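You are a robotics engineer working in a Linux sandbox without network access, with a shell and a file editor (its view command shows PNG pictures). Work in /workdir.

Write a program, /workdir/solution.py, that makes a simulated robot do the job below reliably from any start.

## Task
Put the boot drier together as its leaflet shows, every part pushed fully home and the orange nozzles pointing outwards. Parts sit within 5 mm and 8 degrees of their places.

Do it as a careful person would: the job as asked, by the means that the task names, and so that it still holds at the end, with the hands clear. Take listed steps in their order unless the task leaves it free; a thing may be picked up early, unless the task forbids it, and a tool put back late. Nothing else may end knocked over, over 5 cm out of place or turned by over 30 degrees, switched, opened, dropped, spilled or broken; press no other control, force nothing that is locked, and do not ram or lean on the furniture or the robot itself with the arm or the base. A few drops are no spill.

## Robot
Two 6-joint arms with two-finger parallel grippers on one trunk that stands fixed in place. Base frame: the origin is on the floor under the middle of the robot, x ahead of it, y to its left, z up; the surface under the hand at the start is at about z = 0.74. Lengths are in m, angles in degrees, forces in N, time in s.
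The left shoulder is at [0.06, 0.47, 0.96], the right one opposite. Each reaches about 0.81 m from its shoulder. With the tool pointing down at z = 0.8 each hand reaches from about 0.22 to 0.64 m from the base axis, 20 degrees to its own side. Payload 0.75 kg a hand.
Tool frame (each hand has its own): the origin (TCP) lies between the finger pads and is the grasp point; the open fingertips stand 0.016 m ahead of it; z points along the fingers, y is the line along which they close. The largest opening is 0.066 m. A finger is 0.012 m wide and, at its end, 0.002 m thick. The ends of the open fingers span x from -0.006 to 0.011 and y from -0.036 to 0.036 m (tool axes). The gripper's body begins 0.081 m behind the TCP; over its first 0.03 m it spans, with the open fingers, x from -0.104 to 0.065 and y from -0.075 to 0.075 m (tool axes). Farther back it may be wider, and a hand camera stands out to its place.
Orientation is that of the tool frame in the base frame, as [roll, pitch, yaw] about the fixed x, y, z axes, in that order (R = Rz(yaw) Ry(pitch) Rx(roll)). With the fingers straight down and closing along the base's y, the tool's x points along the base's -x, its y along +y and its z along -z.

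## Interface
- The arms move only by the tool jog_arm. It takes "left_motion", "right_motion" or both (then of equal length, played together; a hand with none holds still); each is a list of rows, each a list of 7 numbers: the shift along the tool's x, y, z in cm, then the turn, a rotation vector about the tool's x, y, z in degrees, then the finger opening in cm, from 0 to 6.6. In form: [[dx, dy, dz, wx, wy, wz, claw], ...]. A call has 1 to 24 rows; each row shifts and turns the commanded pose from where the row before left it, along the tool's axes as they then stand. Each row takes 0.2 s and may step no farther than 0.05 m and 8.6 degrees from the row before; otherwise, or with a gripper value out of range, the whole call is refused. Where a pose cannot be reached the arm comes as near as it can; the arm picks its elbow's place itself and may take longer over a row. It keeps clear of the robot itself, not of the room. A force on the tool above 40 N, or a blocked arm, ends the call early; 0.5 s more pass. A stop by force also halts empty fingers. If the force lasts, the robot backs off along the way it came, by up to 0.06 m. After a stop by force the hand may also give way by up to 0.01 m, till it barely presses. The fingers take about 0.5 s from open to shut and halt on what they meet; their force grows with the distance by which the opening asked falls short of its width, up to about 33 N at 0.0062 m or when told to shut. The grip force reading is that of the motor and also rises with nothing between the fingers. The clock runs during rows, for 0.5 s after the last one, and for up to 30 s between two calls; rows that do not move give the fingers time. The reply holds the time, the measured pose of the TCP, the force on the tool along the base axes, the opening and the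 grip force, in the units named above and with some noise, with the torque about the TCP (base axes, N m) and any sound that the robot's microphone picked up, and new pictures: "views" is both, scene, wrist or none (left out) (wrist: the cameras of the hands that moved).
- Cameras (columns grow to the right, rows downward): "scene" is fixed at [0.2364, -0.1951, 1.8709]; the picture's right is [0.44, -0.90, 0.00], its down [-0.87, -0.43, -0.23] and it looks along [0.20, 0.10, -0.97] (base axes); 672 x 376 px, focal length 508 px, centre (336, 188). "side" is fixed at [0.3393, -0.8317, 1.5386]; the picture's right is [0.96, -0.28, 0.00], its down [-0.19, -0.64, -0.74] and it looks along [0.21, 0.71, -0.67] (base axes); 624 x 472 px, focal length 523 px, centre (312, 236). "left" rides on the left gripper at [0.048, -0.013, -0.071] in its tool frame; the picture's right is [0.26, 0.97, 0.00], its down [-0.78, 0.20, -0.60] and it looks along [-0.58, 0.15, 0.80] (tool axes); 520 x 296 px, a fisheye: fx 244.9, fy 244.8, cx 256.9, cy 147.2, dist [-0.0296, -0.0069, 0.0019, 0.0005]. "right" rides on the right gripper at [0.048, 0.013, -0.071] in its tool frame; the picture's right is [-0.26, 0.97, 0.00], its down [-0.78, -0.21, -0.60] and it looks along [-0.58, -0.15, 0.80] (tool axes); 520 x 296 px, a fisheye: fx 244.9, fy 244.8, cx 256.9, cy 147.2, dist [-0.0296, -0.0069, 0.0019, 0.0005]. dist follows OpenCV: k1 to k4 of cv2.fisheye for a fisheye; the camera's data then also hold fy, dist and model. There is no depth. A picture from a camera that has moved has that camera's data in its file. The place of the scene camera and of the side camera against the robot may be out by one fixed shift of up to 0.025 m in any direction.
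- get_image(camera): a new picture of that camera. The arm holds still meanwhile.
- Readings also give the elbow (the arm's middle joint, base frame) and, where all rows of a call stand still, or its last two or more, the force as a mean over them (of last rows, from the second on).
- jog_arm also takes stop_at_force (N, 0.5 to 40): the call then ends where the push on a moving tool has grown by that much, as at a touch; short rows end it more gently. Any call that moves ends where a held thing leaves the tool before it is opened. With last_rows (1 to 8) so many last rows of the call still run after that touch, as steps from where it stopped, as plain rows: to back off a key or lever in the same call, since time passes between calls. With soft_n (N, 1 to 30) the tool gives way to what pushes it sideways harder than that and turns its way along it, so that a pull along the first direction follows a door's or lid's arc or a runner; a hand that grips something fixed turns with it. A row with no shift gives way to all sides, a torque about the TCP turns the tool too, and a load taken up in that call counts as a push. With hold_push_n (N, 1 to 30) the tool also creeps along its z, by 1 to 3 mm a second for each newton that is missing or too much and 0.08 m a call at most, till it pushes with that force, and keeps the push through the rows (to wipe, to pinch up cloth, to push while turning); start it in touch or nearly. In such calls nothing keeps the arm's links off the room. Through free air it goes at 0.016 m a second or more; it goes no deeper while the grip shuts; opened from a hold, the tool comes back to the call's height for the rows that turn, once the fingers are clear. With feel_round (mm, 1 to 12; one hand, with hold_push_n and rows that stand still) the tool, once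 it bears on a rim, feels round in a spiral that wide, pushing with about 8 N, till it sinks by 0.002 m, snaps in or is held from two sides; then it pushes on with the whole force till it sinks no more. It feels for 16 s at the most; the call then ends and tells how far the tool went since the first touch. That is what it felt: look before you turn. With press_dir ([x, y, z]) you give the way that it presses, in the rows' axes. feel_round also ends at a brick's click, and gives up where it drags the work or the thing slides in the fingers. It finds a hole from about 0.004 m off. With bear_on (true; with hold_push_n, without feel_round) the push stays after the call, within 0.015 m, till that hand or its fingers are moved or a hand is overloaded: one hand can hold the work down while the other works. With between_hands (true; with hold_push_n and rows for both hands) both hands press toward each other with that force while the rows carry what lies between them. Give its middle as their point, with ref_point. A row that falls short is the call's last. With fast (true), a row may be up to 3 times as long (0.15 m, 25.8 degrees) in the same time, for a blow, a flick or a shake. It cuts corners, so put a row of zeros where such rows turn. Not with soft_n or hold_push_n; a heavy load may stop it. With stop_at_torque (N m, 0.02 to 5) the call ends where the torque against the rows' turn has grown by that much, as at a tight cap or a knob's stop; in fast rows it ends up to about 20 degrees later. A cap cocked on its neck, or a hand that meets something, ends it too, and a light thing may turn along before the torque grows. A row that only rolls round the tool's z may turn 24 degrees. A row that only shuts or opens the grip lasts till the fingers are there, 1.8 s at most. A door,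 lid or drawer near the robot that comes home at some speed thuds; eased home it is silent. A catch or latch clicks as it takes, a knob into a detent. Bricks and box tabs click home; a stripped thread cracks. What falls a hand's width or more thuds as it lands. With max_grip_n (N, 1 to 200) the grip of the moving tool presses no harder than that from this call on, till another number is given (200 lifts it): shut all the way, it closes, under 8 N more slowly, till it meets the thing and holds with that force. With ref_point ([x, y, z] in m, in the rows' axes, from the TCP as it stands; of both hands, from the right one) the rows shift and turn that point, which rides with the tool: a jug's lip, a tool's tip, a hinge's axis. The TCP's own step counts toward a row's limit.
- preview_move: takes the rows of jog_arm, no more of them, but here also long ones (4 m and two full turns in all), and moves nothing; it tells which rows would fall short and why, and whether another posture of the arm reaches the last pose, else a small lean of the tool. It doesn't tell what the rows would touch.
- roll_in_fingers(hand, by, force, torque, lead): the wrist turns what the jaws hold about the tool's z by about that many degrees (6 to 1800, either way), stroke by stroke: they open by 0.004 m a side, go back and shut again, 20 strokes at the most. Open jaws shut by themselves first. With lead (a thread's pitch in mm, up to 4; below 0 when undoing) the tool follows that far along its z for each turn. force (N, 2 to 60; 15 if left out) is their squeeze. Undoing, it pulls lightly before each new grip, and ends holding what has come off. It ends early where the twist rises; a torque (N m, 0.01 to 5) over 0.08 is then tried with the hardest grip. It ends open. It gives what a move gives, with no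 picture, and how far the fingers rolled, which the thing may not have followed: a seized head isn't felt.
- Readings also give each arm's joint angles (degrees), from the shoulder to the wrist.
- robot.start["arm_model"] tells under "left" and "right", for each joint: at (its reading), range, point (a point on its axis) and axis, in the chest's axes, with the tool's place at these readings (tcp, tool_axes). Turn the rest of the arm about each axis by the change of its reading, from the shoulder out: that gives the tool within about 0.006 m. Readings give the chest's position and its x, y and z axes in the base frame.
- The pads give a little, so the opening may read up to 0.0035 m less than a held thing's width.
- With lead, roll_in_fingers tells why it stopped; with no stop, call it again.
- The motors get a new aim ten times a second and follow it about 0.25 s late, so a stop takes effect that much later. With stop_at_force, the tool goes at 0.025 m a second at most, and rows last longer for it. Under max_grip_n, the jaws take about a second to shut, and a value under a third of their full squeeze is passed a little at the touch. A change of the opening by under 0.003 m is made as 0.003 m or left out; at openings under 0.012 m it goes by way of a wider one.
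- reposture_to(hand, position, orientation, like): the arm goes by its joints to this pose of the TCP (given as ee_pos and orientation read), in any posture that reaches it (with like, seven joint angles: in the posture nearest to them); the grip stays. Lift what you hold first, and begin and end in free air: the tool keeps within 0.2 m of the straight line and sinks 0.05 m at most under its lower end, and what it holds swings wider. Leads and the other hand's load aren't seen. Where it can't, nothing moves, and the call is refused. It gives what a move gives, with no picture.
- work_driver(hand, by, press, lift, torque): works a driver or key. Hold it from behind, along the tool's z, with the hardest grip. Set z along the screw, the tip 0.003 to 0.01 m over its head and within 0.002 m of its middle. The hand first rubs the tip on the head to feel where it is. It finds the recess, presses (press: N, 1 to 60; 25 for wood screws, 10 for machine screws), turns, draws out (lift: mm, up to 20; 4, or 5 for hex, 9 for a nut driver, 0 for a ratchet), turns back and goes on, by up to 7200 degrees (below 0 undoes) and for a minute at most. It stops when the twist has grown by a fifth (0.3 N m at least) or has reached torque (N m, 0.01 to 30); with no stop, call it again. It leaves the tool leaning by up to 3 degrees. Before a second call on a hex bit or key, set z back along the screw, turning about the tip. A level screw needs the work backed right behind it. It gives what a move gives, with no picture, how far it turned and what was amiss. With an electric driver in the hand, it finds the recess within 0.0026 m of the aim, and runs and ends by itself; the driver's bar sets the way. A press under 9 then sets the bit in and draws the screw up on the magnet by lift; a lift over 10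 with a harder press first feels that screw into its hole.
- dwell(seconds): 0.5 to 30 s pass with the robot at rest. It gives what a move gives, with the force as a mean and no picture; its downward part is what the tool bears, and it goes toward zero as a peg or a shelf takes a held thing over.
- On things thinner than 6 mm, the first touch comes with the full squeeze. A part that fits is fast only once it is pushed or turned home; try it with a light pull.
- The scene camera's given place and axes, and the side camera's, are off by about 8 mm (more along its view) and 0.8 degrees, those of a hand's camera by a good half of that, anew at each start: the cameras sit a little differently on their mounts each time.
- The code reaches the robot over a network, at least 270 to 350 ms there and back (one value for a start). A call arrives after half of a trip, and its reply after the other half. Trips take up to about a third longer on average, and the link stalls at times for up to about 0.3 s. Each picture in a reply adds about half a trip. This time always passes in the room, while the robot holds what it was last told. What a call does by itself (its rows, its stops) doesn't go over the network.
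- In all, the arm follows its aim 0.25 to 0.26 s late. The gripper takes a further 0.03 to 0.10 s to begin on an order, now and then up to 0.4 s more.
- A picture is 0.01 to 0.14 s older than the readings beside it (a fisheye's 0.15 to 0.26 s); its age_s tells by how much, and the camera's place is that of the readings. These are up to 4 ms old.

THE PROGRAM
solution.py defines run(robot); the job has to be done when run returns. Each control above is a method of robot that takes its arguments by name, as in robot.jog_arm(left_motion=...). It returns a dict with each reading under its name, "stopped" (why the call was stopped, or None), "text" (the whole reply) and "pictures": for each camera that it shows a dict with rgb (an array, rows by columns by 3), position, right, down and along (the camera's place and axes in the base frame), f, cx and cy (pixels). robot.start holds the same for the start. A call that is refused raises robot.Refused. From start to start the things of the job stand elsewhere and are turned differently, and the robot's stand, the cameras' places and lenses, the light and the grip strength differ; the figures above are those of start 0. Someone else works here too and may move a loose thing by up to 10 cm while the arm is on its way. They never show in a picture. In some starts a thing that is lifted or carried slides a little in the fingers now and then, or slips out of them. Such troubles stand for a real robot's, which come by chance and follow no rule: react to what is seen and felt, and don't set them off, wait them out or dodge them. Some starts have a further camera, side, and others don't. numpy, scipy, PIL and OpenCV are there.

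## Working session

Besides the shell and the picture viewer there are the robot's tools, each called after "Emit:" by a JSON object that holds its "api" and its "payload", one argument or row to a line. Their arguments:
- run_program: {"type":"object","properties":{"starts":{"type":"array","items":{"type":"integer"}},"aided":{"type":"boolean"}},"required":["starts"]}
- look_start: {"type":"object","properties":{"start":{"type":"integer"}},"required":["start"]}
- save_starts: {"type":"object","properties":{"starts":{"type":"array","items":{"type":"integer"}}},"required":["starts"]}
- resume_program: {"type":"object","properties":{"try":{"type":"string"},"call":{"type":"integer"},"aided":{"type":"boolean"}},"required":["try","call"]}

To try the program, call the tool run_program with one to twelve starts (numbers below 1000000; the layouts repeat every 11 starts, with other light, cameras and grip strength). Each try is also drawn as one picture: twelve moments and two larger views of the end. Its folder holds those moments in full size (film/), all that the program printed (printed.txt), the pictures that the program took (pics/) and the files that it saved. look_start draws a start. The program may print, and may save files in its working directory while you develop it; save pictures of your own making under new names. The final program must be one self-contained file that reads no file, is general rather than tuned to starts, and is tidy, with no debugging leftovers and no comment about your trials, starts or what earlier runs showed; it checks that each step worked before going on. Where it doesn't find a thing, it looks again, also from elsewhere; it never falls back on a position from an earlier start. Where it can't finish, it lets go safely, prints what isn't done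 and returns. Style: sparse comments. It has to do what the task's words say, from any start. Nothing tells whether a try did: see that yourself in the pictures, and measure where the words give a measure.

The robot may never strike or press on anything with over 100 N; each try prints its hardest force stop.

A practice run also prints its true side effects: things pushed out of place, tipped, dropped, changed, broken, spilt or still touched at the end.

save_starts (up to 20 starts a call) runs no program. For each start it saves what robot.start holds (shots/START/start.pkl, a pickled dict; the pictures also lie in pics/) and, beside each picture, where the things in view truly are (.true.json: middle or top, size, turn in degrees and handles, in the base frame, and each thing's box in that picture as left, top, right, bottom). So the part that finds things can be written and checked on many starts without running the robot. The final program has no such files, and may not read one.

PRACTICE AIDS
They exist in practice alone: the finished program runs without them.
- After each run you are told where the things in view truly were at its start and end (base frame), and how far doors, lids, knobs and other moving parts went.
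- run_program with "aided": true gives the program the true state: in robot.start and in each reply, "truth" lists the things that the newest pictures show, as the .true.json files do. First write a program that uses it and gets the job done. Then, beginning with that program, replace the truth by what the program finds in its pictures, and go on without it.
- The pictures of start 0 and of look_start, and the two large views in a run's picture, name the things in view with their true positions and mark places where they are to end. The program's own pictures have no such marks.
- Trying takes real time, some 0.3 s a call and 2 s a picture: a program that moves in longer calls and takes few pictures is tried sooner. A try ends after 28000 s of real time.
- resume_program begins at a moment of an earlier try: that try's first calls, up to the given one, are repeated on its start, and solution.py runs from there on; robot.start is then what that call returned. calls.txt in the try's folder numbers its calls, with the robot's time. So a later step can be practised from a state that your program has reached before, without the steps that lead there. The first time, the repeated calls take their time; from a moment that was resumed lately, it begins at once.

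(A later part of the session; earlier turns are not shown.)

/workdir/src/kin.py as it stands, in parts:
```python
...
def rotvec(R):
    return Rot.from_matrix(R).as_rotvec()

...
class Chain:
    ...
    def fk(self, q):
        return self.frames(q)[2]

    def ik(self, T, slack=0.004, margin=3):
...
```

```bash
cd /workdir; grep -E '^\[|^above|^touch' runs/006_start0/printed.txt | cut -c1-120; cat > tmp/t8.py <<'EOF'
import sys,pickle,time; sys.path[:0]=['/workdir/src','/workdir']
from kin import *
from scipy.optimize import least_squares
np.set_printoptions(suppress=True,linewidth=200)
ch,D=pickle.load(open('runs/006_start0/id.pkl','rb'))
def qq(T,q): return min(ch.ik(T,0,-1),key=lambda a:np.abs(a-q).sum())
import cv2
im=np.full((4*250,6*250,3),255,np.uint8)
for b in range(4):
    E=D[b*36:(b+1)*36]; C=np.array([e[0] for e in E]); Q=np.array([qq(e[2],e[0]) for e in E])
    print('posture',C.mean(0).round(),'creep mm',np.round([np.linalg.norm(e[1][:3,3]-e[2][:3,3])*1000 for e in E[::6]],1))
    o=[]
    for j in range(6):
        def res(x): return np.clip(Q[:-1,j],C[1:,j]-x[0]-x[1],C[1:,j]-x[0]+x[1])-Q[1:,j]
        s=min((least_squares(res,[np.mean(C[:,j]-Q[:,j]),d]) for d in (0.1,0.3,0.6)),key=lambda s:s.cost); o.append([*s.x,np.std(s.fun)])
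        m=C[:,j].mean()
        P=np.c_[125+(C[:,j]-m)*45+250*j,125-(Q[:,j]-Q[:,j].mean())*45+250*b].astype(np.int32)
        cv2.polylines(im,[P],False,(0,0,0),1,cv2.LINE_AA)
        for p in P: cv2.circle(im,tuple(map(int,p)),2,(0,0,255),-1)
    print(np.array(o).T.round(2))
cv2.imwrite('tmp/a.png',im)
EOF
python3 tmp/t8.py
```

```text
[56. 28. 76. -4. 74. 57.]
[ 75.  42.  60. -41.  71.  86.]
[ 57.  30.  63.  13.  60. -27.]
[ 27. -16. 120.  -5.  68.  28.]
above 235.4 [0.3305, 0.1998, 0.7897] [-179.9, 0.0, 179.9] [-1.4, 3.4, 1.3] None ["left joints allow a turn about the too
touch 238.5 [0.3314, 0.1978, 0.7557] [-179.7, 0.2, 179.9] [0.6, -0.3, 0.1] stopped in row 11 (left hand): the force on t
posture [56. 28. 76. -4. 73. 56.] creep mm [0.  0.5 0.1 0.2 0.9 0. ]
[[-0.01 -0.33  0.1   0.11 -0.2  -0.03]
 [ 0.24  0.76  0.32  0.16  0.06  0.31]
 [ 0.06  0.05  0.14  0.13  0.2   0.18]]
posture [ 75.  42.  59. -41.  71.  86.] creep mm [0.  0.1 0.1 0.3 0.1 0.2]
[[-0.03 -0.77  0.26  0.19 -0.26  0.18]
 [ 0.24  0.88  0.29  0.12  0.15  0.25]
 [ 0.04  0.08  0.17  0.13  0.2   0.15]]
posture [ 57.  30.  62.  13.  60. -27.] creep mm [0.  0.2 0.9 0.4 0.6 0.6]
[[-0.04 -0.65  0.27  0.3  -0.48  0.03]
 [ 0.2   0.8   0.35  0.1   0.12  0.29]
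 [ 0.06  0.06  0.13  0.14  0.24  0.15]]
posture [ 27. -16. 120.  -5.  68.  29.] creep mm [0.4 0.7 0.2 0.1 0.2 1. ]
[[ 0.33  0.13 -0.28 -0.61  0.18  0.55]
 [ 0.23  0.38  0.44  0.2   0.09  0.31]
 [ 0.09  0.11  0.11  0.12  0.13  0.17]]
```

View /workdir/tmp/a.png

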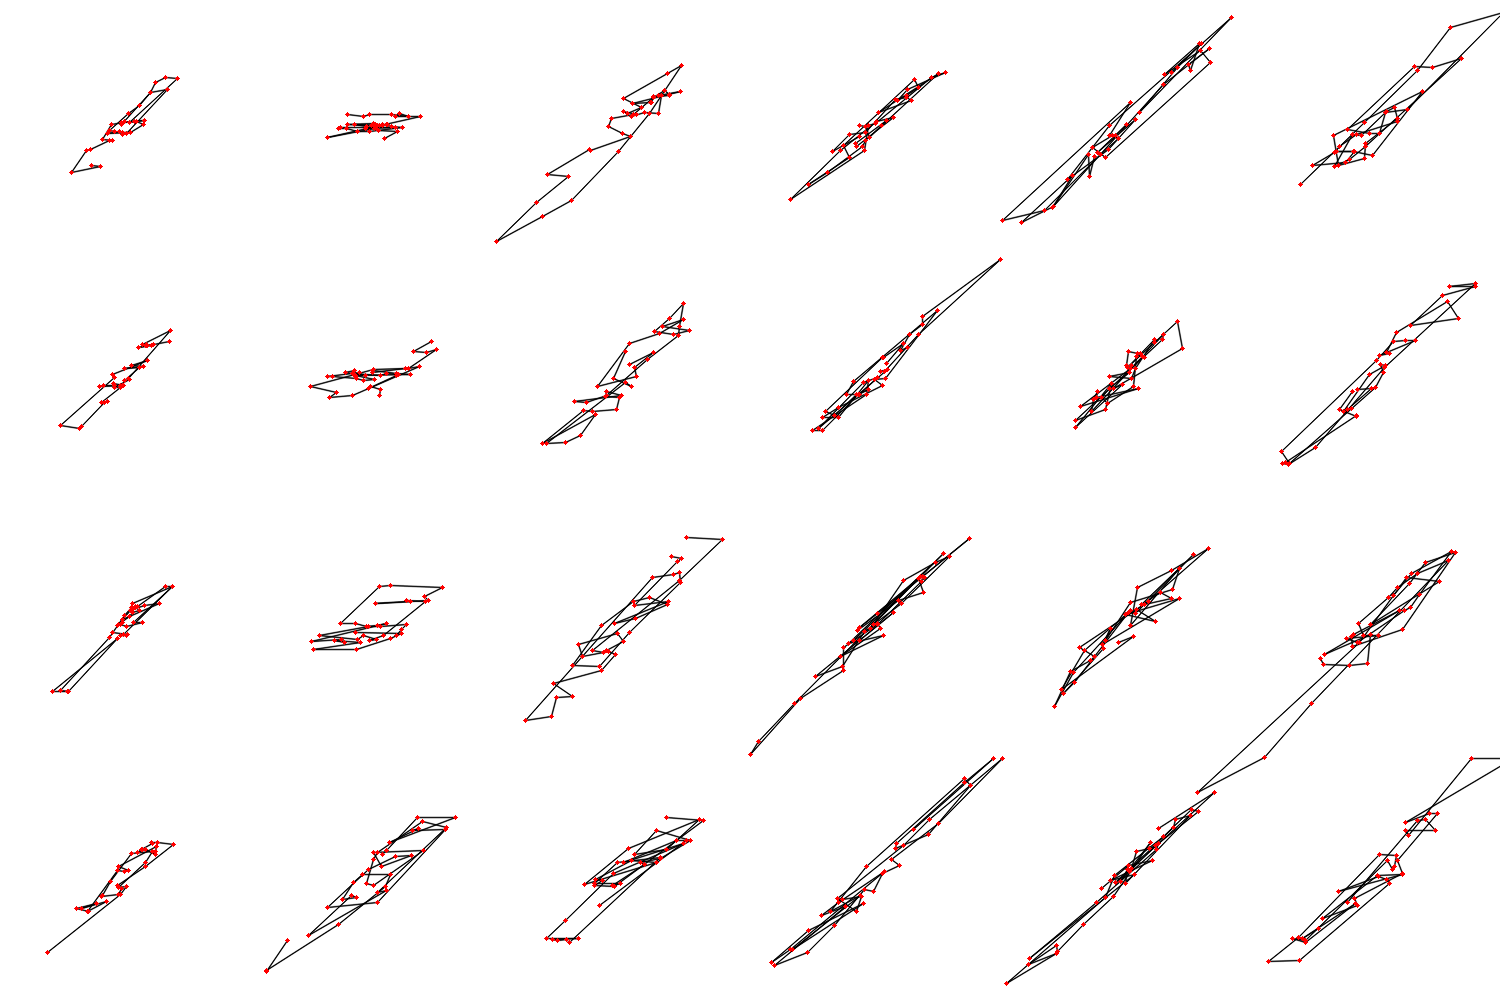

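```bash
cd /workdir; cat > tmp/t9.py <<'EOF'
import sys,pickle,time; sys.path[:0]=['/workdir/src','/workdir']
from kin import *
np.set_printoptions(suppress=True,linewidth=200)
ch,D=pickle.load(open('runs/006_start0/id.pkl','rb'))
def qq(T,q): return min(ch.ik(T,0,-1),key=lambda a:np.abs(a-q).sum())
def jac(q):
    T=ch.fk(q); J=[]
    for e in np.eye(6)*0.01:
        U=ch.fk(q+e); J.append(np.r_[U[:3,3]-T[:3,3],rotvec(U[:3,:3]@T[:3,:3].T)]/np.radians(0.01))
    return np.array(J).T
for b in range(4):
    E=D[b*36:(b+1)*36]; C=np.array([e[0] for e in E]); Q=np.array([qq(e[1],e[0]) for e in E])
    tau=np.array([-jac(q).T@np.r_[e[4],e[5]] for q,e in zip(Q,E)])
    dq=np.diff(Q,axis=0)
    o=[]
    for j in range(6):
        A=np.c_[np.ones(36),tau[:,j]]; y=C[:,j]-Q[:,j]; c=np.linalg.lstsq(A,y,rcond=None)[0]
        up=tau[1:,j][dq[:,j]>0.1]; dn=tau[1:,j][dq[:,j]<-0.1]
        o.append([c[0],c[1],np.std(y-A@c),np.std(y),np.median(up),np.std(up),np.median(dn),np.std(dn)])
    print('off, deg/Nm, resid, sd, up, sd, down, sd'); print(np.array(o).T.round(2))
EOF
python3 tmp/t9.py 2>&1 | grep -v Warn
```

```text
off, deg/Nm, resid, sd, up, sd, down, sd
[[-0.04 -0.21  0.12  0.14 -0.18 -0.03]
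 [ 0.26  0.26  0.13  0.33  0.1   3.28]
 [ 0.18  0.37  0.23  0.19  0.18  0.21]
 [ 0.2   0.43  0.3   0.2   0.21  0.33]
 [ 0.16  0.67  1.5  -0.03 -0.17  0.08]
 [ 0.18  0.72  0.64  0.14  1.09  0.04]
 [-0.24  0.22 -1.71 -0.02  0.23 -0.08]
 [ 0.26  0.39  1.22  0.12  0.83  0.03]]
off, deg/Nm, resid, sd, up, sd, down, sd
[[ 0.03 -0.53  0.28  0.21 -0.29  0.17]
 [ 0.01  0.3   0.11  0.04  0.07  2.85]
 [ 0.19  0.47  0.23  0.17  0.21  0.16]
 [ 0.19  0.54  0.3   0.17  0.24  0.26]
 [-0.41 -0.49  1.48 -0.04  0.56  0.06]
 [ 1.13  1.    0.84  0.34  1.42  0.06]
 [-0.66  0.14 -2.18  0.03  0.8  -0.06]
 [ 0.14  0.4   0.95  0.26  1.14  0.06]]
off, deg/Nm, resid, sd, up, sd, down, sd
[[-0.07 -0.51  0.27  0.31 -0.49  0.  ]
 [ 0.15  0.14  0.11  0.17  0.1   3.72]
 [ 0.17  0.5   0.23  0.18  0.24  0.17]
 [ 0.18  0.53  0.32  0.18  0.28  0.34]
 [ 0.21 -0.5   1.76  0.01  0.55  0.08]
 [ 0.43  0.48  0.94  0.21  1.5   0.04]
 [-0.06 -0.73 -2.21 -0.06  0.12 -0.04]
 [ 0.46  1.2   0.83  0.11  1.32  0.04]]
off, deg/Nm, resid, sd, up, sd, down, sd
[[ 0.32  0.09 -0.32 -0.6   0.17  0.55]
 [ 0.57  0.23  0.23  0.42  0.09  2.85]
 [ 0.14  0.34  0.18  0.22  0.15  0.21]
 [ 0.2   0.37  0.39  0.23  0.17  0.31]
 [ 0.21 -0.44  1.74  0.04  0.34  0.09]
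 [ 0.21  0.7   0.74  0.17  0.65  0.03]
 [-0.21 -0.28 -1.84 -0.03  0.15 -0.1 ]
 [ 0.2   0.43  0.65  0.2   0.9   0.02]]
```

```bash
cd /workdir && ls -la . src runs && cat src/kin.py
```

```text
.:
total 44
drwxr-xr-x  8 agent agent 4096 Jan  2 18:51 .
drwxr-xr-x 22 root  root  4096 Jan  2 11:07 ..
drwxr-xr-x  2 agent agent 4096 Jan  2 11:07 pics
drwxr-xr-x  7 agent agent 4096 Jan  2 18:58 runs
drwxr-xr-x 22 agent agent 4096 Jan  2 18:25 shots
-rw-r--r--  1 agent agent 1868 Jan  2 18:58 solution.py
drwxr-xr-x  3 agent agent 4096 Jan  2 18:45 src
drwxr-xr-x  3 agent agent 4096 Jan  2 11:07 start0
drwxr-xr-x  2 agent agent 4096 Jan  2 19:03 tmp
-rw-r--r--  1 agent agent  982 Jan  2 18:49 tools.py

runs:
total 28
drwxr-xr-x 7 agent agent 4096 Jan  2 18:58 .
drwxr-xr-x 8 agent agent 4096 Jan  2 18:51 ..
drwxr-xr-x 3 agent agent 4096 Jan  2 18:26 002_start4
drwxr-xr-x 4 agent agent 4096 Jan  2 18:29 003_start0
drwxr-xr-x 4 agent agent 4096 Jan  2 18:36 004_start3
drwxr-xr-x 4 agent agent 4096 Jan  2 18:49 005_start6
drwxr-xr-x 4 agent agent 4096 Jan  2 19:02 006_start0

src:
total 60
drwxr-xr-x 3 agent agent  4096 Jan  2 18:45 .
drwxr-xr-x 8 agent agent  4096 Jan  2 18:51 ..
drwxr-xr-x 2 agent agent  4096 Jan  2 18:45 __pycache__
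-rw-r--r-- 1 agent agent  1292 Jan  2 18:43 dbg.py
-rw-r--r-- 1 agent agent  4173 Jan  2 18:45 ex.py
-rw-r--r-- 1 agent agent  3709 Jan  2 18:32 explore1.py
-rw-r--r-- 1 agent agent  3651 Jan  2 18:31 kin.py
-rw-r--r-- 1 agent agent  6045 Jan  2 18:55 models.py
-rw-r--r-- 1 agent agent   940 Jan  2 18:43 opt.py
-rw-r--r-- 1 agent agent 16209 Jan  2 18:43 vision.py
import numpy as np
from scipy.spatial.transform import Rotation as Rot

def pose(R=None, p=(0, 0, 0)):
    T = np.eye(4)
    if R is not None:
        T[:3, :3] = R
    T[:3, 3] = p
    return T

def rot(axis, deg):
    a = np.eye(3)["xyz".index(axis)] if isinstance(axis, str) else np.asarray(axis, float)
    return Rot.from_rotvec(a * np.radians(deg)).as_matrix()

def rotvec(R):
    return Rot.from_matrix(R).as_rotvec()

def inv(T):
    return pose(T[:3, :3].T, -T[:3, :3].T @ T[:3, 3])

def read_pose(r, h):
    return pose(Rot.from_euler("xyz", r[h + "_orientation"], degrees=True).as_matrix(), r[h + "_ee_pos"])

DOWN = np.diag([-1.0, 1, -1])
def tool_rot(az, tilt, flip=False):
    return rot("z", az) @ rot("y", -tilt) @ DOWN @ rot("z", 180 if flip else 0)

def rows_between(A, B, w, step=0.04, turn=8.0):
    d = np.linalg.norm(B[:3, 3] - A[:3, 3]); rv = rotvec(A[:3, :3].T @ B[:3, :3])
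    n = max(1, int(np.ceil(max(d / step, np.degrees(np.linalg.norm(rv)) / turn))))
    rows = []; T = A
    for i in range(1, n + 1):
        N = pose(A[:3, :3] @ Rot.from_rotvec(rv * i / n).as_matrix(), A[:3, 3] + (B[:3, 3] - A[:3, 3]) * i / n)
        D = inv(T) @ N
        rows.append([*map(float, D[:3, 3] * 100), *map(float, np.degrees(rotvec(D[:3, :3]))), float(w * 100)])
        T = N
    return rows

class Chain:
    """Kinematics of one arm, with a spherical wrist."""
    USED = [0, 1, 3, 4, 5, 6]

    def __init__(self, start, side):
        m = start["arm_model"][side]
        C = pose(np.array(start["chest axes"]).T, start["chest position"])
        self.lim = np.array(m["range"])[self.USED]
        pts = np.array(m["point"]) @ C[:3, :3].T + C[:3, 3]
        tcp = C[:3, :3] @ m["tcp"] + C[:3, 3]
        self.shoulder = pts[1]
        self.upper = np.linalg.norm(pts[3] - pts[1])
        self.fore = np.linalg.norm(pts[5] - pts[3])
        self.hand = np.linalg.norm(tcp - pts[5])
        self.sign = np.sign(m["axis"][0][2])
        self.bend = np.degrees(np.arccos((pts[3] - pts[1])[2] / self.upper)) - m["at"][1]

    def frames(self, q):
        R1 = rot("z", self.sign * q[0])
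        elbow = self.shoulder + R1 @ rot("y", q[1] + self.bend)[:, 2] * self.upper
        R3 = R1 @ rot("y", q[1] + q[2])
        wrist = elbow + R3[:, 2] * self.fore
        R = R3 @ rot("z", self.sign * q[3]) @ rot("y", q[4]) @ rot("z", self.sign * q[5])
        return elbow, wrist, pose(R, wrist + R[:, 2] * self.hand)

    def fk(self, q):
        return self.frames(q)[2]

    def ik(self, T, slack=0.004, margin=3):
        w = T[:3, 3] - T[:3, 2] * self.hand - self.shoulder
        d = np.linalg.norm(w)
        if d > self.upper + self.fore - slack or d < 0.15:
            return []
        az = np.degrees(np.arctan2(w[1], w[0]))
        e = np.degrees(np.arccos((d * d - self.upper ** 2 - self.fore ** 2) / (2 * self.upper * self.fore)))
        a = np.degrees(np.arccos((d * d + self.upper ** 2 - self.fore ** 2) / (2 * self.upper * d)))
        q2 = np.degrees(np.arccos(w[2] / d)) - a - self.bend
        q3 = e + self.bend
        M = (rot("z", az) @ rot("y", q2 + q3)).T @ T[:3, :3]
        out = []
        for s in (1, -1):
            q5 = s * np.degrees(np.arccos(np.clip(M[2, 2], -1, 1)))
            q4 = np.degrees(np.arctan2(s * M[1, 2], s * M[0, 2]))
            q6 = np.degrees(np.arctan2(s * M[2, 1], -s * M[2, 0]))
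            q = np.array([self.sign * az, q2, q3, self.sign * q4, q5, self.sign * q6])
            if np.all(q > self.lim[:, 0] + margin) and np.all(q < self.lim[:, 1] - margin):
                out.append(q)
        return out

def joints(r, h):
    return np.array(r[h + "_joint angles"])[Chain.USED]
```

```bash
cd /workdir && cat src/vision.py && cat src/models.py
```

```text
import cv2
import numpy as np
from scipy.spatial import ConvexHull
from kin import *

# ---------------------------------------------------------------- shapes

DARK, LIGHT, ORANGE, TEAL, GREEN = range(5)
MIX = np.array([[-1 / 3] * 3, [1 / 3] * 3, [1, -0.3, -0.7], [-1, 0.6, 0.4], [-0.6, 1, -0.4]], np.float32)


def ring(a, b, r, z, x=0.0, y=0.0):
    """Corners of a rounded rectangle, a by b, anticlockwise."""
    t = np.radians(np.add.outer([0, 90, 180, 270], [0, 30, 60, 90] if r > 0 else [45]))
    c = np.array([[1, 1], [-1, 1], [-1, -1], [1, -1]])[:, None] * [a / 2 - r, b / 2 - r]
    p = (c + r * np.stack([np.cos(t), np.sin(t)], -1)).reshape(-1, 2) + [x, y]
    return np.c_[p, np.full(len(p), z)]


def unit(v):
    return v / np.maximum(np.linalg.norm(v, axis=-1, keepdims=True), 1e-12)


def apply(T, P):
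    return P @ T[:3, :3].T + T[:3, 3]


class Shape:
    """Convex solids, and points on their edges and on the borders of their dark marks. Built in mm."""

    def __init__(self, step=3.0):
        self.step, self.solids, self.rows = step, [], []

    def edge(self, a, b, n1, n2, out, tone):
        length = np.linalg.norm(b - a)
        n = max(1, int(round(length / self.step)))
        for t in (np.arange(n) + 0.5) / n:
            self.rows.append([*(a + (b - a) * t) / 1000, *unit(b - a), *n1, *n2, *out, tone, length / n / 1000])

    def solid(self, tone, *rings, edges=True):
        V = np.vstack(rings).astype(float)
        H = ConvexHull(V)
        planes = H.equations[np.unique(H.equations.round(4), axis=0, return_index=True)[1]]
        mid = (V.min(0) + V.max(0)) / 2
        self.solids.append((planes[:, :3], planes[:, 3] / 1000, mid / 1000,
                            np.linalg.norm(V - mid, axis=1).max() / 1000, tone, V / 1000))
        for i, (tri, near) in enumerate(zip(H.simplices, H.neighbors)):
            for k, j in enumerate(near):
                n1, n2 = H.equations[i, :3], H.equations[j, :3]
                if edges and j > i and n1 @ n2 < 0.99999:
                    self.edge(V[tri[k - 1]], V[tri[k - 2]], n1, n2, n1 + n2, tone)
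        return self

    def mark(self, V, normal, tone=DARK, sides=None):
        V, normal = np.array(V, float), unit(np.array(normal, float))
        for k in range(len(V)) if sides is None else sides:
            a, b = V[k], V[(k + 1) % len(V)]
            out = unit(np.cross(b - a, normal))
            self.edge(a, b, normal, normal, out * np.sign(out @ (a - V.mean(0))), tone)
        return self

    def done(self):
        A = np.array(self.rows).reshape(-1, 17)
        self.P, self.D, self.N1, self.N2, self.O = (A[:, i:i + 3] for i in range(0, 15, 3))
        self.tone, self.length = A[:, 15].astype(int), A[:, 16]
        self.flat = np.all(self.N1 == self.N2, axis=1)
        self.V = np.vstack([s[5] for s in self.solids])
        return self


class Node:
    """A pose to be estimated: a body (with a shape) or a camera."""

    def __init__(self, T, shape=None):
        self.T, self.shape = T.copy(), shape


def cast(origin, dirs, bodies):
    """Distance, body number and tone of the first solid that each ray meets."""
    far, who, tone = np.full(len(dirs), np.inf), np.full(len(dirs), -1), np.full(len(dirs), -1)
    for b, body in enumerate(bodies):
        o, D = apply(inv(body.T), origin), dirs @ body.T[:3, :3]
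        for N, d, mid, radius, t, _ in body.shape.solids:
            along = D @ (mid - o)
            i = np.flatnonzero(((mid - o) @ (mid - o) - along ** 2 < radius ** 2) & (along > -radius))
            if len(i):
                slope = D[i] @ N.T
                s = -(N @ o + d) / np.where(np.abs(slope) < 1e-9, 1e-9, slope)
                enter = np.where(slope < -1e-9, s, -np.inf).max(1)
                leave = np.where(slope >= -1e-9, s, np.inf).min(1)
                hit = (enter < leave) & (enter > 0) & (enter < far[i])
                far[i[hit]], who[i[hit]], tone[i[hit]] = enter[hit], b, t
    return far, who, tone


# ---------------------------------------------------------------- pictures

class View(Node):
    def __init__(self, pic):
        R = Rot.from_matrix(np.array([pic["right"], pic["down"], pic["along"]]).T).as_matrix()
        super().__init__(pose(R, pic["position"]))
        self.given = self.T.copy()
        self.rgb = np.asarray(pic["rgb"], np.float32)
        self.h, self.w = self.rgb.shape[:2]
        self.f = np.array([pic["f"], pic.get("fy", pic["f"])])
        self.c = np.array([pic["cx"], pic["cy"]]) - 0.5
        self.dist = pic.get("dist") if pic.get("model") == "fisheye" else None
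        self.smooth = cv2.GaussianBlur(self.rgb, (0, 0), 0.6)
        self.screens, self.maps = [], {}

    def bend(self, t):
        return t * (1 + sum(k * t ** (2 * i + 2) for i, k in enumerate(self.dist)))

    def project(self, X):
        P = (X - self.T[:3, 3]) @ self.T[:3, :3]
        if self.dist is None:
            return P[..., :2] / np.maximum(P[..., 2:], 1e-3) * self.f + self.c
        r = np.maximum(np.hypot(P[..., :1], P[..., 1:2]), 1e-9)
        return P[..., :2] / r * self.bend(np.minimum(np.arctan2(r, P[..., 2:]), 1.5)) * self.f + self.c

    def rays(self, U):
        p = (np.asarray(U, float) - self.c) / self.f
        if self.dist is None:
            return unit(np.c_[p, np.ones(len(p))]) @ self.T[:3, :3].T
        r = np.maximum(np.linalg.norm(p, axis=1), 1e-9)
        t = r.copy()
        for _ in range(6):
            t += r - self.bend(t)
        return np.c_[p / r[:, None] * np.sin(t)[:, None], np.cos(t)] @ self.T[:3, :3].T

    def inside(self, U, margin=4):
        ok = (U[..., 0] > margin) & (U[..., 0] < self.w - 1 - margin) & (U[..., 1] > margin) & (U[..., 1] < self.h - 1 - margin)
        return ok if self.dist is None else ok & (np.linalg.norm((U - self.c) / self.f, axis=-1) < 1.0)

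    def slopes(self, X):
        """Change of the pixel with the point: (n, 2, 3)."""
        U = self.project(X)
        return U, np.stack([self.project(X + e) - U for e in np.eye(3) * 1e-5], -1) / 1e-5

    def colours(self, U):
        U = U.astype(np.float32)
        return cv2.remap(self.smooth, U[..., 0], U[..., 1], cv2.INTER_CUBIC, borderMode=cv2.BORDER_REPLICATE)

    def response(self, tone):
        """For 16 directions: how well an edge of this tone near each pixel agrees with that direction."""
        if tone not in self.maps:
            F = cv2.GaussianBlur(self.smooth, (0, 0), 0.7) @ MIX[tone]
            level = cv2.blur(self.smooth.mean(2), (5, 5)) + 30
            gx, gy = (-cv2.Sobel(F, cv2.CV_32F, i, 1 - i) / 8 / level for i in (1, 0))
            g = np.hypot(gx, gy) + 1e-6
            power, gx, gy = g * g / (g * g + 0.035 ** 2), gx / g, gy / g
            M = np.zeros((16, self.h + 2, self.w + 2), np.uint8)
            for k, a in enumerate(np.arange(16) * np.pi / 8):
                agree = np.clip((gx * float(np.cos(a)) + gy * float(np.sin(a)) - 0.8) * 6, 0, 1)
                M[k, 1:-1, 1:-1] = cv2.GaussianBlur(agree * power * 255, (0, 0), 1.0)
            self.maps[tone] = M
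        return self.maps[tone]


def outline(view, body, others=(), spacing=3.0):
    """The edge points of a body that should show in a view: indices, image normals and weights."""
    S, eye = body.shape, view.T[:3, 3]
    look = unit(apply(inv(body.T), eye) - S.P)
    f1, f2 = (look * S.N1).sum(1), (look * S.N2).sum(1)
    i = np.flatnonzero(np.where(S.flat, f1 > 0.3, f1 * f2 < 0))
    X = apply(body.T, S.P[i])
    keep = view.inside(view.project(X))
    i, X = i[keep], X[keep]
    U, J = view.slopes(X)
    t = np.einsum("nij,nj->ni", J, S.D[i] @ body.T[:3, :3].T)
    n = unit(t)[:, ::-1] * [1, -1]
    n *= np.sign(np.einsum("nij,nj,ni->n", J, S.O[i] @ body.T[:3, :3].T, n))[:, None]
    bodies = [body] + [b for b in [*others, *view.screens] if b is not body]
    far, who, tone = (a.reshape(3, -1) for a in cast(eye, view.rays(np.vstack([U - 0.5 * n, U + n, U + 3 * n])), bodies))
    dist = np.linalg.norm(X - eye, axis=1)
    seen = (who[0] == 0) & (far[0] > dist - 0.004) & (far[1] > dist - 0.006) & ((far[2] > dist - 0.006) | (who[2] == 0))
    clear = np.all((who[1:] != 0) & (tone[1:] != S.tone[i]), axis=0)
    keep = seen & (S.flat[i] | clear)
    w = np.minimum(np.linalg.norm(t, axis=1) * S.length[i] / spacing, 1.5)
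    return i[keep], n[keep], w[keep]


def edges_near(view, U, n, tone, reach):
    """Up to three edges of the right tone along each normal: offsets and strengths."""
    s = np.arange(-reach - 1.5, reach + 2, 1.0)
    line = U[:, None] + s[None, :, None] * n[:, None]
    side = n[:, None, ::-1] * [1, -1]
    C = (view.colours(line - side) + view.colours(line) + view.colours(line + side)) / 3
    F, level = np.einsum("nsc,nc->ns", C, MIX[tone]), C.mean(2)
    g = F[:, :-1] - F[:, 1:]
    a, b, c = g[:, :-2], g[:, 1:-1], g[:, 2:]
    contrast = np.where((b > a) & (b >= c) & (b > 0), b / ((level[:, 1:-2] + level[:, 2:-1]) / 2 + 30), 0)
    at = s[1:-2] + 0.5 + np.clip(0.5 * (a - c) / np.minimum(a - 2 * b + c, -1e-6), -0.5, 0.5)
    best = np.argsort(-contrast, axis=1)[:, :3]
    contrast = np.take_along_axis(contrast, best, 1)
    return np.take_along_axis(at, best, 1), contrast ** 3 / (contrast ** 3 + 0.04 ** 3)


# ---------------------------------------------------------------- fitting

def nudge(T, d):
    return pose(Rot.from_rotvec(d[3:]).as_matrix() @ T[:3, :3], T[:3, 3] + d[:3])


def spread(mm, deg):
    return np.r_[np.ones(3) * mm / 1000, np.radians(np.ones(3) * deg)]


class Tie:
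    """A belief that node b stands at M in the frame of node a (None: the world), with a spread along M's axes."""

    def __init__(self, a, b, M, sigma):
        self.a, self.b, self.M = a, b, M.copy()
        self.W = np.diag(1 / sigma) if np.ndim(sigma) == 1 else np.linalg.cholesky(np.linalg.inv(sigma)).T

    def terms(self):
        A = self.M if self.a is None else self.a.T @ self.M
        E = inv(A) @ self.b.T
        back = np.kron(np.eye(2), A[:3, :3].T)
        J = {self.b: self.W @ back}
        if self.a is not None:
            lever = np.eye(6)
            lever[:3, 3:] = np.cross(self.b.T[:3, 3] - self.a.T[:3, 3], np.eye(3))
            J[self.a] = -self.W @ back @ lever
        return self.W @ np.r_[E[:3, 3], rotvec(E[:3, :3])], J


class Fit:
    """Poses of cameras and bodies that agree best with the pictures' edges and with the ties."""

    def __init__(self, ties, pairs, others=()):
        self.ties, self.pairs, self.others = list(ties), list(pairs), list(others)
        self.nodes = list(dict.fromkeys(t.b for t in self.ties))
        self.slot = {n: slice(6 * k, 6 * k + 6) for k, n in enumerate(self.nodes)}
        self.match, self.H = {}, self.prior()[0]

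    def stack(self, blocks, rows):
        J = np.zeros((rows, 6 * len(self.nodes)))
        for node, block in blocks.items():
            if node in self.slot:
                J[:, self.slot[node]] = block
        return J

    def prior(self):
        terms = [t.terms() for t in self.ties]
        r, J = np.concatenate([t[0] for t in terms]), np.vstack([self.stack(t[1], 6) for t in terms])
        return J.T @ J, J.T @ r, r @ r

    def points(self, view, body):
        return outline(view, body, self.others + [b for b in dict.fromkeys(p[1] for p in self.pairs) if b not in self.others])

    def rates(self, view, body, X, g):
        return self.stack({body: np.c_[g, np.cross(X - body.T[:3, 3], g)],
                           view: -np.c_[g, np.cross(X - view.T[:3, 3], g)]}, len(X))

    def shift(self, d):
        for node in self.nodes:
            node.T = nudge(node.T, d[self.slot[node]])

    def state(self):
        return [n.T.copy() for n in self.nodes], dict(self.match), self.H

    def restore(self, state):
        for node, T in zip(self.nodes, state[0]):
            node.T = T.copy()
        self.match, self.H = dict(state[1]), state[2]

    def refine(self, widths=(2.5, 1.5, 1.0, 0.7), pairs=None):
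        """Pull the outlines onto the edges; returns the evidence for the result."""
        pairs = self.pairs if pairs is None else pairs
        for width in widths:
            found = []
            for view, body in pairs:
                i, n, w = self.points(view, body)
                self.match[view, body] = (0.0, 0.0)
                if len(i):
                    U = view.project(apply(body.T, body.shape.P[i]))
                    at, power = edges_near(view, U, n, body.shape.tone[i], int(np.ceil(2.5 * width + 1)))
                    found.append((view, body, i, n, w, (U * n).sum(1)[:, None] + at, power))
            for _ in range(3):
                H, b, strain = self.prior()
                for view, body, i, n, w, at, power in found:
                    X = apply(body.T, body.shape.P[i])
                    U, J = view.slopes(X)
                    r = (U * n).sum(1)[:, None] - at
                    like = power * np.exp(-0.5 * (r / width) ** 2)
                    share = like / (like.sum(1, keepdims=True) + 0.15) * w[:, None] / (2 * width) ** 2
                    J = self.rates(view, body, X, np.einsum("ni,nij->nj", n, J))
                    H, b = H + J.T @ (J * share.sum(1)[:, None]), b + J.T @ (share * r).sum(1)
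                    self.match[view, body] = (w @ (power * np.exp(-0.5 * r ** 2)).max(1), w.sum())
                self.shift(-np.linalg.solve(H, b))
            self.H = H
        return sum(self.match[p][0] - 0.35 * self.match[p][1] for p in pairs) - 0.5 * strain

    def search(self, view, bodies, settled=(), tries=4, span=2.8):
        """Slide the outlines over one view, along the three most uncertain ways, and refine the best places."""
        pairs = [(view, b) for b in bodies]
        U, A, N, W, tones = [], [], [], [], []
        for body in bodies:
            i, n, w = self.points(view, body)
            X = apply(body.T, body.shape.P[i])
            u, J = view.slopes(X)
            A.append(np.stack([self.rates(view, body, X, J[:, k]) for k in (0, 1)], 1))
            U.append(u), N.append(n), W.append(w), tones.append(body.shape.tone[i])
        U, A, N, W, tones = map(np.concatenate, (U, A, N, W, tones))
        if W.sum() < 5:
            return self.refine(pairs=[*settled, *pairs])
        pick = np.searchsorted(np.cumsum(W), (np.arange(160) + 0.5) / 160 * W.sum())
        U, A, N, tones = U[pick], A[pick], N[pick], tones[pick]
        root = np.linalg.cholesky(np.linalg.inv(self.H))
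        _, size, ways = np.linalg.svd((A @ root).reshape(2 * len(U), -1) / np.sqrt(len(U)), full_matrices=False)
        step = max(1.5, (np.prod(2 * span * size[:3] + 1.5) / 40000) ** (1 / 3))
        axes = [np.arange(-int(span * s / step), int(span * s / step) + 1) * step / s for s in size[:3]]
        Z = np.stack(np.meshgrid(*axes), -1).reshape(-1, 3)
        Z = Z[(Z * Z).sum(1) <= span ** 2]
        moves = root @ ways[:3].T
        bins = np.round(np.arctan2(N[:, 1], N[:, 0]) / (np.pi / 8)).astype(int) % 16
        score = -0.004 * 255 * len(U) * (Z * Z).sum(1)
        for u, a, tone, k in zip(U, A @ moves, tones, bins):
            p = (Z @ a.T + u + 1.5).astype(int)
            score += view.response(tone)[k][np.clip(p[:, 1], 0, view.h + 1), np.clip(p[:, 0], 0, view.w + 1)]
        start, results = self.state(), []
        for _ in range(tries):
            z = Z[np.argmax(score)]
            score[np.linalg.norm((Z - z) * size[:3], axis=1) < 4] = -np.inf
            for widths in ((2.0, 1.3, 0.8), (6.0, 4.0, 2.5, 1.5, 0.8)):
                self.restore(start)
                self.shift(moves @ z)
                results.append((self.refine(widths, [*settled, *pairs]), self.state()))
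            if not np.isfinite(score.max()) or self.quality(pairs) > 0.85:
                break
        evidence, state = max(results, key=lambda r: r[0])
        self.restore(state)
        return evidence

    def quality(self, pairs):
        hit, total = np.sum([self.match.get(p, (0, 0)) for p in pairs], axis=0)
        return hit / (total + 2)

    def doubt(self, a, b):
        """Covariance of b's pose in a's frame, along b's axes."""
        J = self.stack(Tie(a, b, b.T if a is None else inv(a.T) @ b.T, np.ones(6)).terms()[1], 6)
        return J @ np.linalg.solve(self.H, J.T)
from vision import *
G = dict(bw=240, bd=150, bh=55, br=10, bb=3, sx=70, sy=40, sy2=-40, sa=35, sb=27, sr=4, sc=1.5, ga=29, gb=21, bar=2.0, pitch=6.0, gz=0,
         la=15, lb=71, pa=42, pb=34, pr=4, sh=18, panel_w=210, panel_z0=12, panel_z1=42)

def spigot(S, tone, x, y, z0, z1, g):
    S.solid(tone, ring(g['sa'], g['sb'], g['sr'], z0, x, y), ring(g['sa'], g['sb'], g['sr'], z1 - g['sc'], x, y),
            ring(g['sa'] - 2 * g['sc'], g['sb'] - 2 * g['sc'], g['sr'] - 1, z1, x, y))
    cuts = [-g['ga'] / 2] + [(k - 1.5) * g['pitch'] + s * g['bar'] / 2 for k in range(4) for s in (-1, 1)] + [g['ga'] / 2]
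    for a, b in zip(cuts[::2], cuts[1::2]):
        S.mark(ring(b - a, g['gb'], 0, z1 + g['gz'], x + (a + b) / 2, y), (0, 0, 1))

def base_shape(g=G):
    S = Shape(4.0)
    S.solid(LIGHT, ring(g['bw'], g['bd'], g['br'], 0), ring(g['bw'], g['bd'], g['br'], g['bh'] - g['bb']),
            ring(g['bw'] - 2 * g['bb'], g['bd'] - 2 * g['bb'], g['br'] - 2, g['bh']))
    for x in (-g['sx'], g['sx']):
        for y in (g['sy'], g['sy2']):
            spigot(S, LIGHT, x, y, g['bh'], 75, g)
    S.mark(ring(g['la'], g['lb'], 0, g['bh']), (0, 0, 1))
    w = g['panel_w'] / 2
    S.mark([[x, -g['bd'] / 2, z] for x, z in ((-w, g['panel_z0']), (w, g['panel_z0']), (w, g['panel_z1']), (-w, g['panel_z1']))], (0, -1, 0))
    return S.done()

def pipe_shape(h, g=G):
    S = Shape()
    S.solid(DARK, ring(g['pa'], g['pb'], g['pr'], 0), ring(g['pa'], g['pb'], g['pr'], h - g['sh']))
    spigot(S, DARK, 0, 0, h - g['sh'], h, g)
    return S.done()

def rough_fingers(w):
    S = Shape()
    for s in (-1, 1):
        S.solid(DARK, [[x, s * (w / 2 + y), 20] for x in (-9, 13) for y in (-4, 8)], [[x, s * (w / 2 + y), -60] for x in (-25, 25) for y in (-4, 50)], [[x, s * (w / 2 + y), -35] for x in (-20, 20) for y in (-4, 50)], edges=False)
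    return S.done()

FG = dict(x0=-4.0, x1=6.0, t=2.0, y0=0.0, nx=16.0, nyi=6.7, nyo=22.0, fx=-19.0, fyi=6.8, fyo=26.0, cx=17.0, cz=-50.0, cr=9.0, cyi=8.0, cyo=26.0)
def fingers_shape(w, g=FG):
    S = Shape(2.0)
    for s in (-1, 1):
        def P(pts): return np.array([[x, s * (w / 2 + y), z] for x, y, z in pts])
        S.solid(DARK, P([(x, g['y0'] + y, 16) for x in (g['x0'], g['x1']) for y in (0, g['t'])]),
                P([(g['nx'], g['nyi'], -40), (g['nx'], g['nyo'], -40), (g['fx'], g['fyi'], -56), (g['fx'], g['fyo'], -56), (g['nx'], g['cyi'], -56), (g['nx'], g['cyo'], -56)]))
        t = np.radians(np.arange(0, 360, 20))
        S.solid(DARK, P([(g['cx'] + g['cr'] * np.cos(a), y, g['cz'] + g['cr'] * np.sin(a)) for a in t for y in (g['cyi'], g['cyo'])]))
        S.solid(DARK, P([(x, y, z) for x in (-16, 18) for y in (7, 27) for z in (-57, -85)]), edges=False)
    return S.done()

FG.update(x0=-3.1, x1=6.9, t=2.25, y0=0.0, nx=18.6, nyi=24.7, nyo=26.0, fx=-27.7, fyi=6.8, fyo=33.5, cx=17.4, cz=-49.8, cr=9.0, cyi=8.0, cyo=26.0)
G.update(bh=55, br=8, bb=4, sx=70, sy=40, sy2=-40, ga=29, gb=21, bar=2.6, pitch=6.0, gz=-1.5, la=14.5, lb=70.4, panel_w=201, panel_z0=12, panel_z1=41.5)
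PG = dict(r=4, z1=24, z2=40, w2=52, t2=18, z3=72, w3=54, t3=16, z4=82, w4=46, t4=14, w5=28, t5=10, sp=9, sw=2.2, sz0=45, sz1=69)
def paddle_shape(g=PG):
    S = Shape()
    R = [ring(42, 34, g['r'], 0), ring(42, 34, g['r'], g['z1'])] + [ring(g[f'w{k}'], g[f't{k}'], g['r'], g[f'z{k}']) for k in (2, 3, 4)] + [ring(g['w5'], g['t5'], 3, 88)]
    S.solid(TEAL, *R[:2]).solid(TEAL, *R[1:3]).solid(TEAL, *R[2:])
    for s in (-1, 1):
        for k in range(4):
            x = (k - 1.5) * g['sp']; y = s * (max(g['t2'], g['t3']) / 2)
            S.mark([[x + a * g['sw'] / 2, y, z] for a, z in ((-1, g['sz0']), (1, g['sz0']), (1, g['sz1']), (-1, g['sz1']))], (0, s, 0), sides=(1, 3))
    return S.done()

NG = dict(r=4, z1=24, ox2=-17, oz2=42, ix2=22, iz2=30, w2=36, ox3=-3, oz3=58, ix3=25, iz3=36, w3=36, ox4=15, oz4=69, ix4=35, iz4=44, w4=34, ox5=35, oz5=77, ix5=49, iz5=54, w5=30, rim=2.5)
def section(o, i, w, r):
    o, i = np.array(o, float), np.array(i, float); p = ring(np.linalg.norm(i - o), w, r, 0)
    q = (o + i) / 2 + p[:, :1] * unit(i - o)
    return np.c_[q[:, 0], p[:, 1], q[:, 1]]
def nozzle_shape(g=NG):
    S = Shape()
    R = [ring(42, 34, g['r'], 0), ring(42, 34, g['r'], g['z1'])] + [section((g[f'ox{k}'], g[f'oz{k}']), (g[f'ix{k}'], g[f'iz{k}']), g[f'w{k}'], g['r']) for k in (2, 3, 4, 5)]
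    for a, b in zip(R, R[1:]): S.solid(ORANGE, a, b)
    o, i = np.array([g['ox5'], g['oz5']]), np.array([g['ix5'], g['iz5']]); d = unit(i - o)
    S.mark(section(o + d * g['rim'], i - d * g['rim'], g['w5'] - 2 * g['rim'], 0), (-d[1], 0, d[0]))
    return S.done()

HG = dict(t=13.5, w=69.5, h=44, tt=12, tw=34, r=1.5, fw=60, fz0=5, fz1=39, rail=10)
def filter_shape(g=HG):
    S = Shape(2.5)
    S.solid(GREEN, ring(g['t'], g['w'], g['r'], 0), ring(g['t'], g['w'], g['r'], g['h']))
    S.solid(GREEN, ring(g['tt'], g['tw'], g['r'], g['h']), ring(g['tt'], g['tw'], g['r'], 60))
    for s in (-1, 1):
        n = len(S.rows)
        S.mark([[s * g['t'] / 2, a * g['fw'] / 2, z] for a, z in ((-1, g['fz0']), (1, g['fz0']), (1, g['fz1']), (-1, g['fz1']))], (s, 0, 0), GREEN)
        for row in S.rows[n:]: row[12:15] = [-v for v in row[12:15]]
    return S.done()
def rails_shape(g=HG):
    S = Shape()
    for s in (-1, 1): S.solid(DARK, ring(4, 74, 0, 0, s * 10), ring(4, 74, 0, g['rail'], s * 10), edges=False)
    return S.done()
PG.update({'r': 5, 'z1': 23, 'z2': 41, 'w2': 53.5, 't2': 16, 'z3': 71, 'w3': 54.2, 't3': 15.5, 'z4': 82, 'w4': 45.5, 't4': 13.5, 'w5': 23, 't5': 8.5, 'sp': 10, 'sw': 2.6, 'sz0': 46, 'sz1': 70})
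NG.update({'r': 4.5, 'z1': 23.0, 'ox2': -17, 'oz2': 43, 'ix2': 20.5, 'iz2': 30, 'w2': 34, 'ox3': -5, 'oz3': 58, 'ix3': 24, 'iz3': 39.5, 'w3': 36, 'ox4': 12.5, 'oz4': 69, 'ix4': 30.0, 'iz4': 44, 'w4': 35, 'ox5': 38.5, 'oz5': 77.5, 'ix5': 49, 'iz5': 54, 'w5': 31.5, 'rim': 2.5})
HG.update({'t': 14.0, 'w': 69.5, 'h': 40.0, 'tt': 11.5, 'tw': 35.5, 'r': 1.0, 'fw': 58, 'fz0': 6, 'fz1': 35.5, 'rail': 12})
G.update(pr=5, sh=19.5, sa=34.5, sb=26.5, sr=3, sc=2, gz=-1.4, bar=2.5)
```

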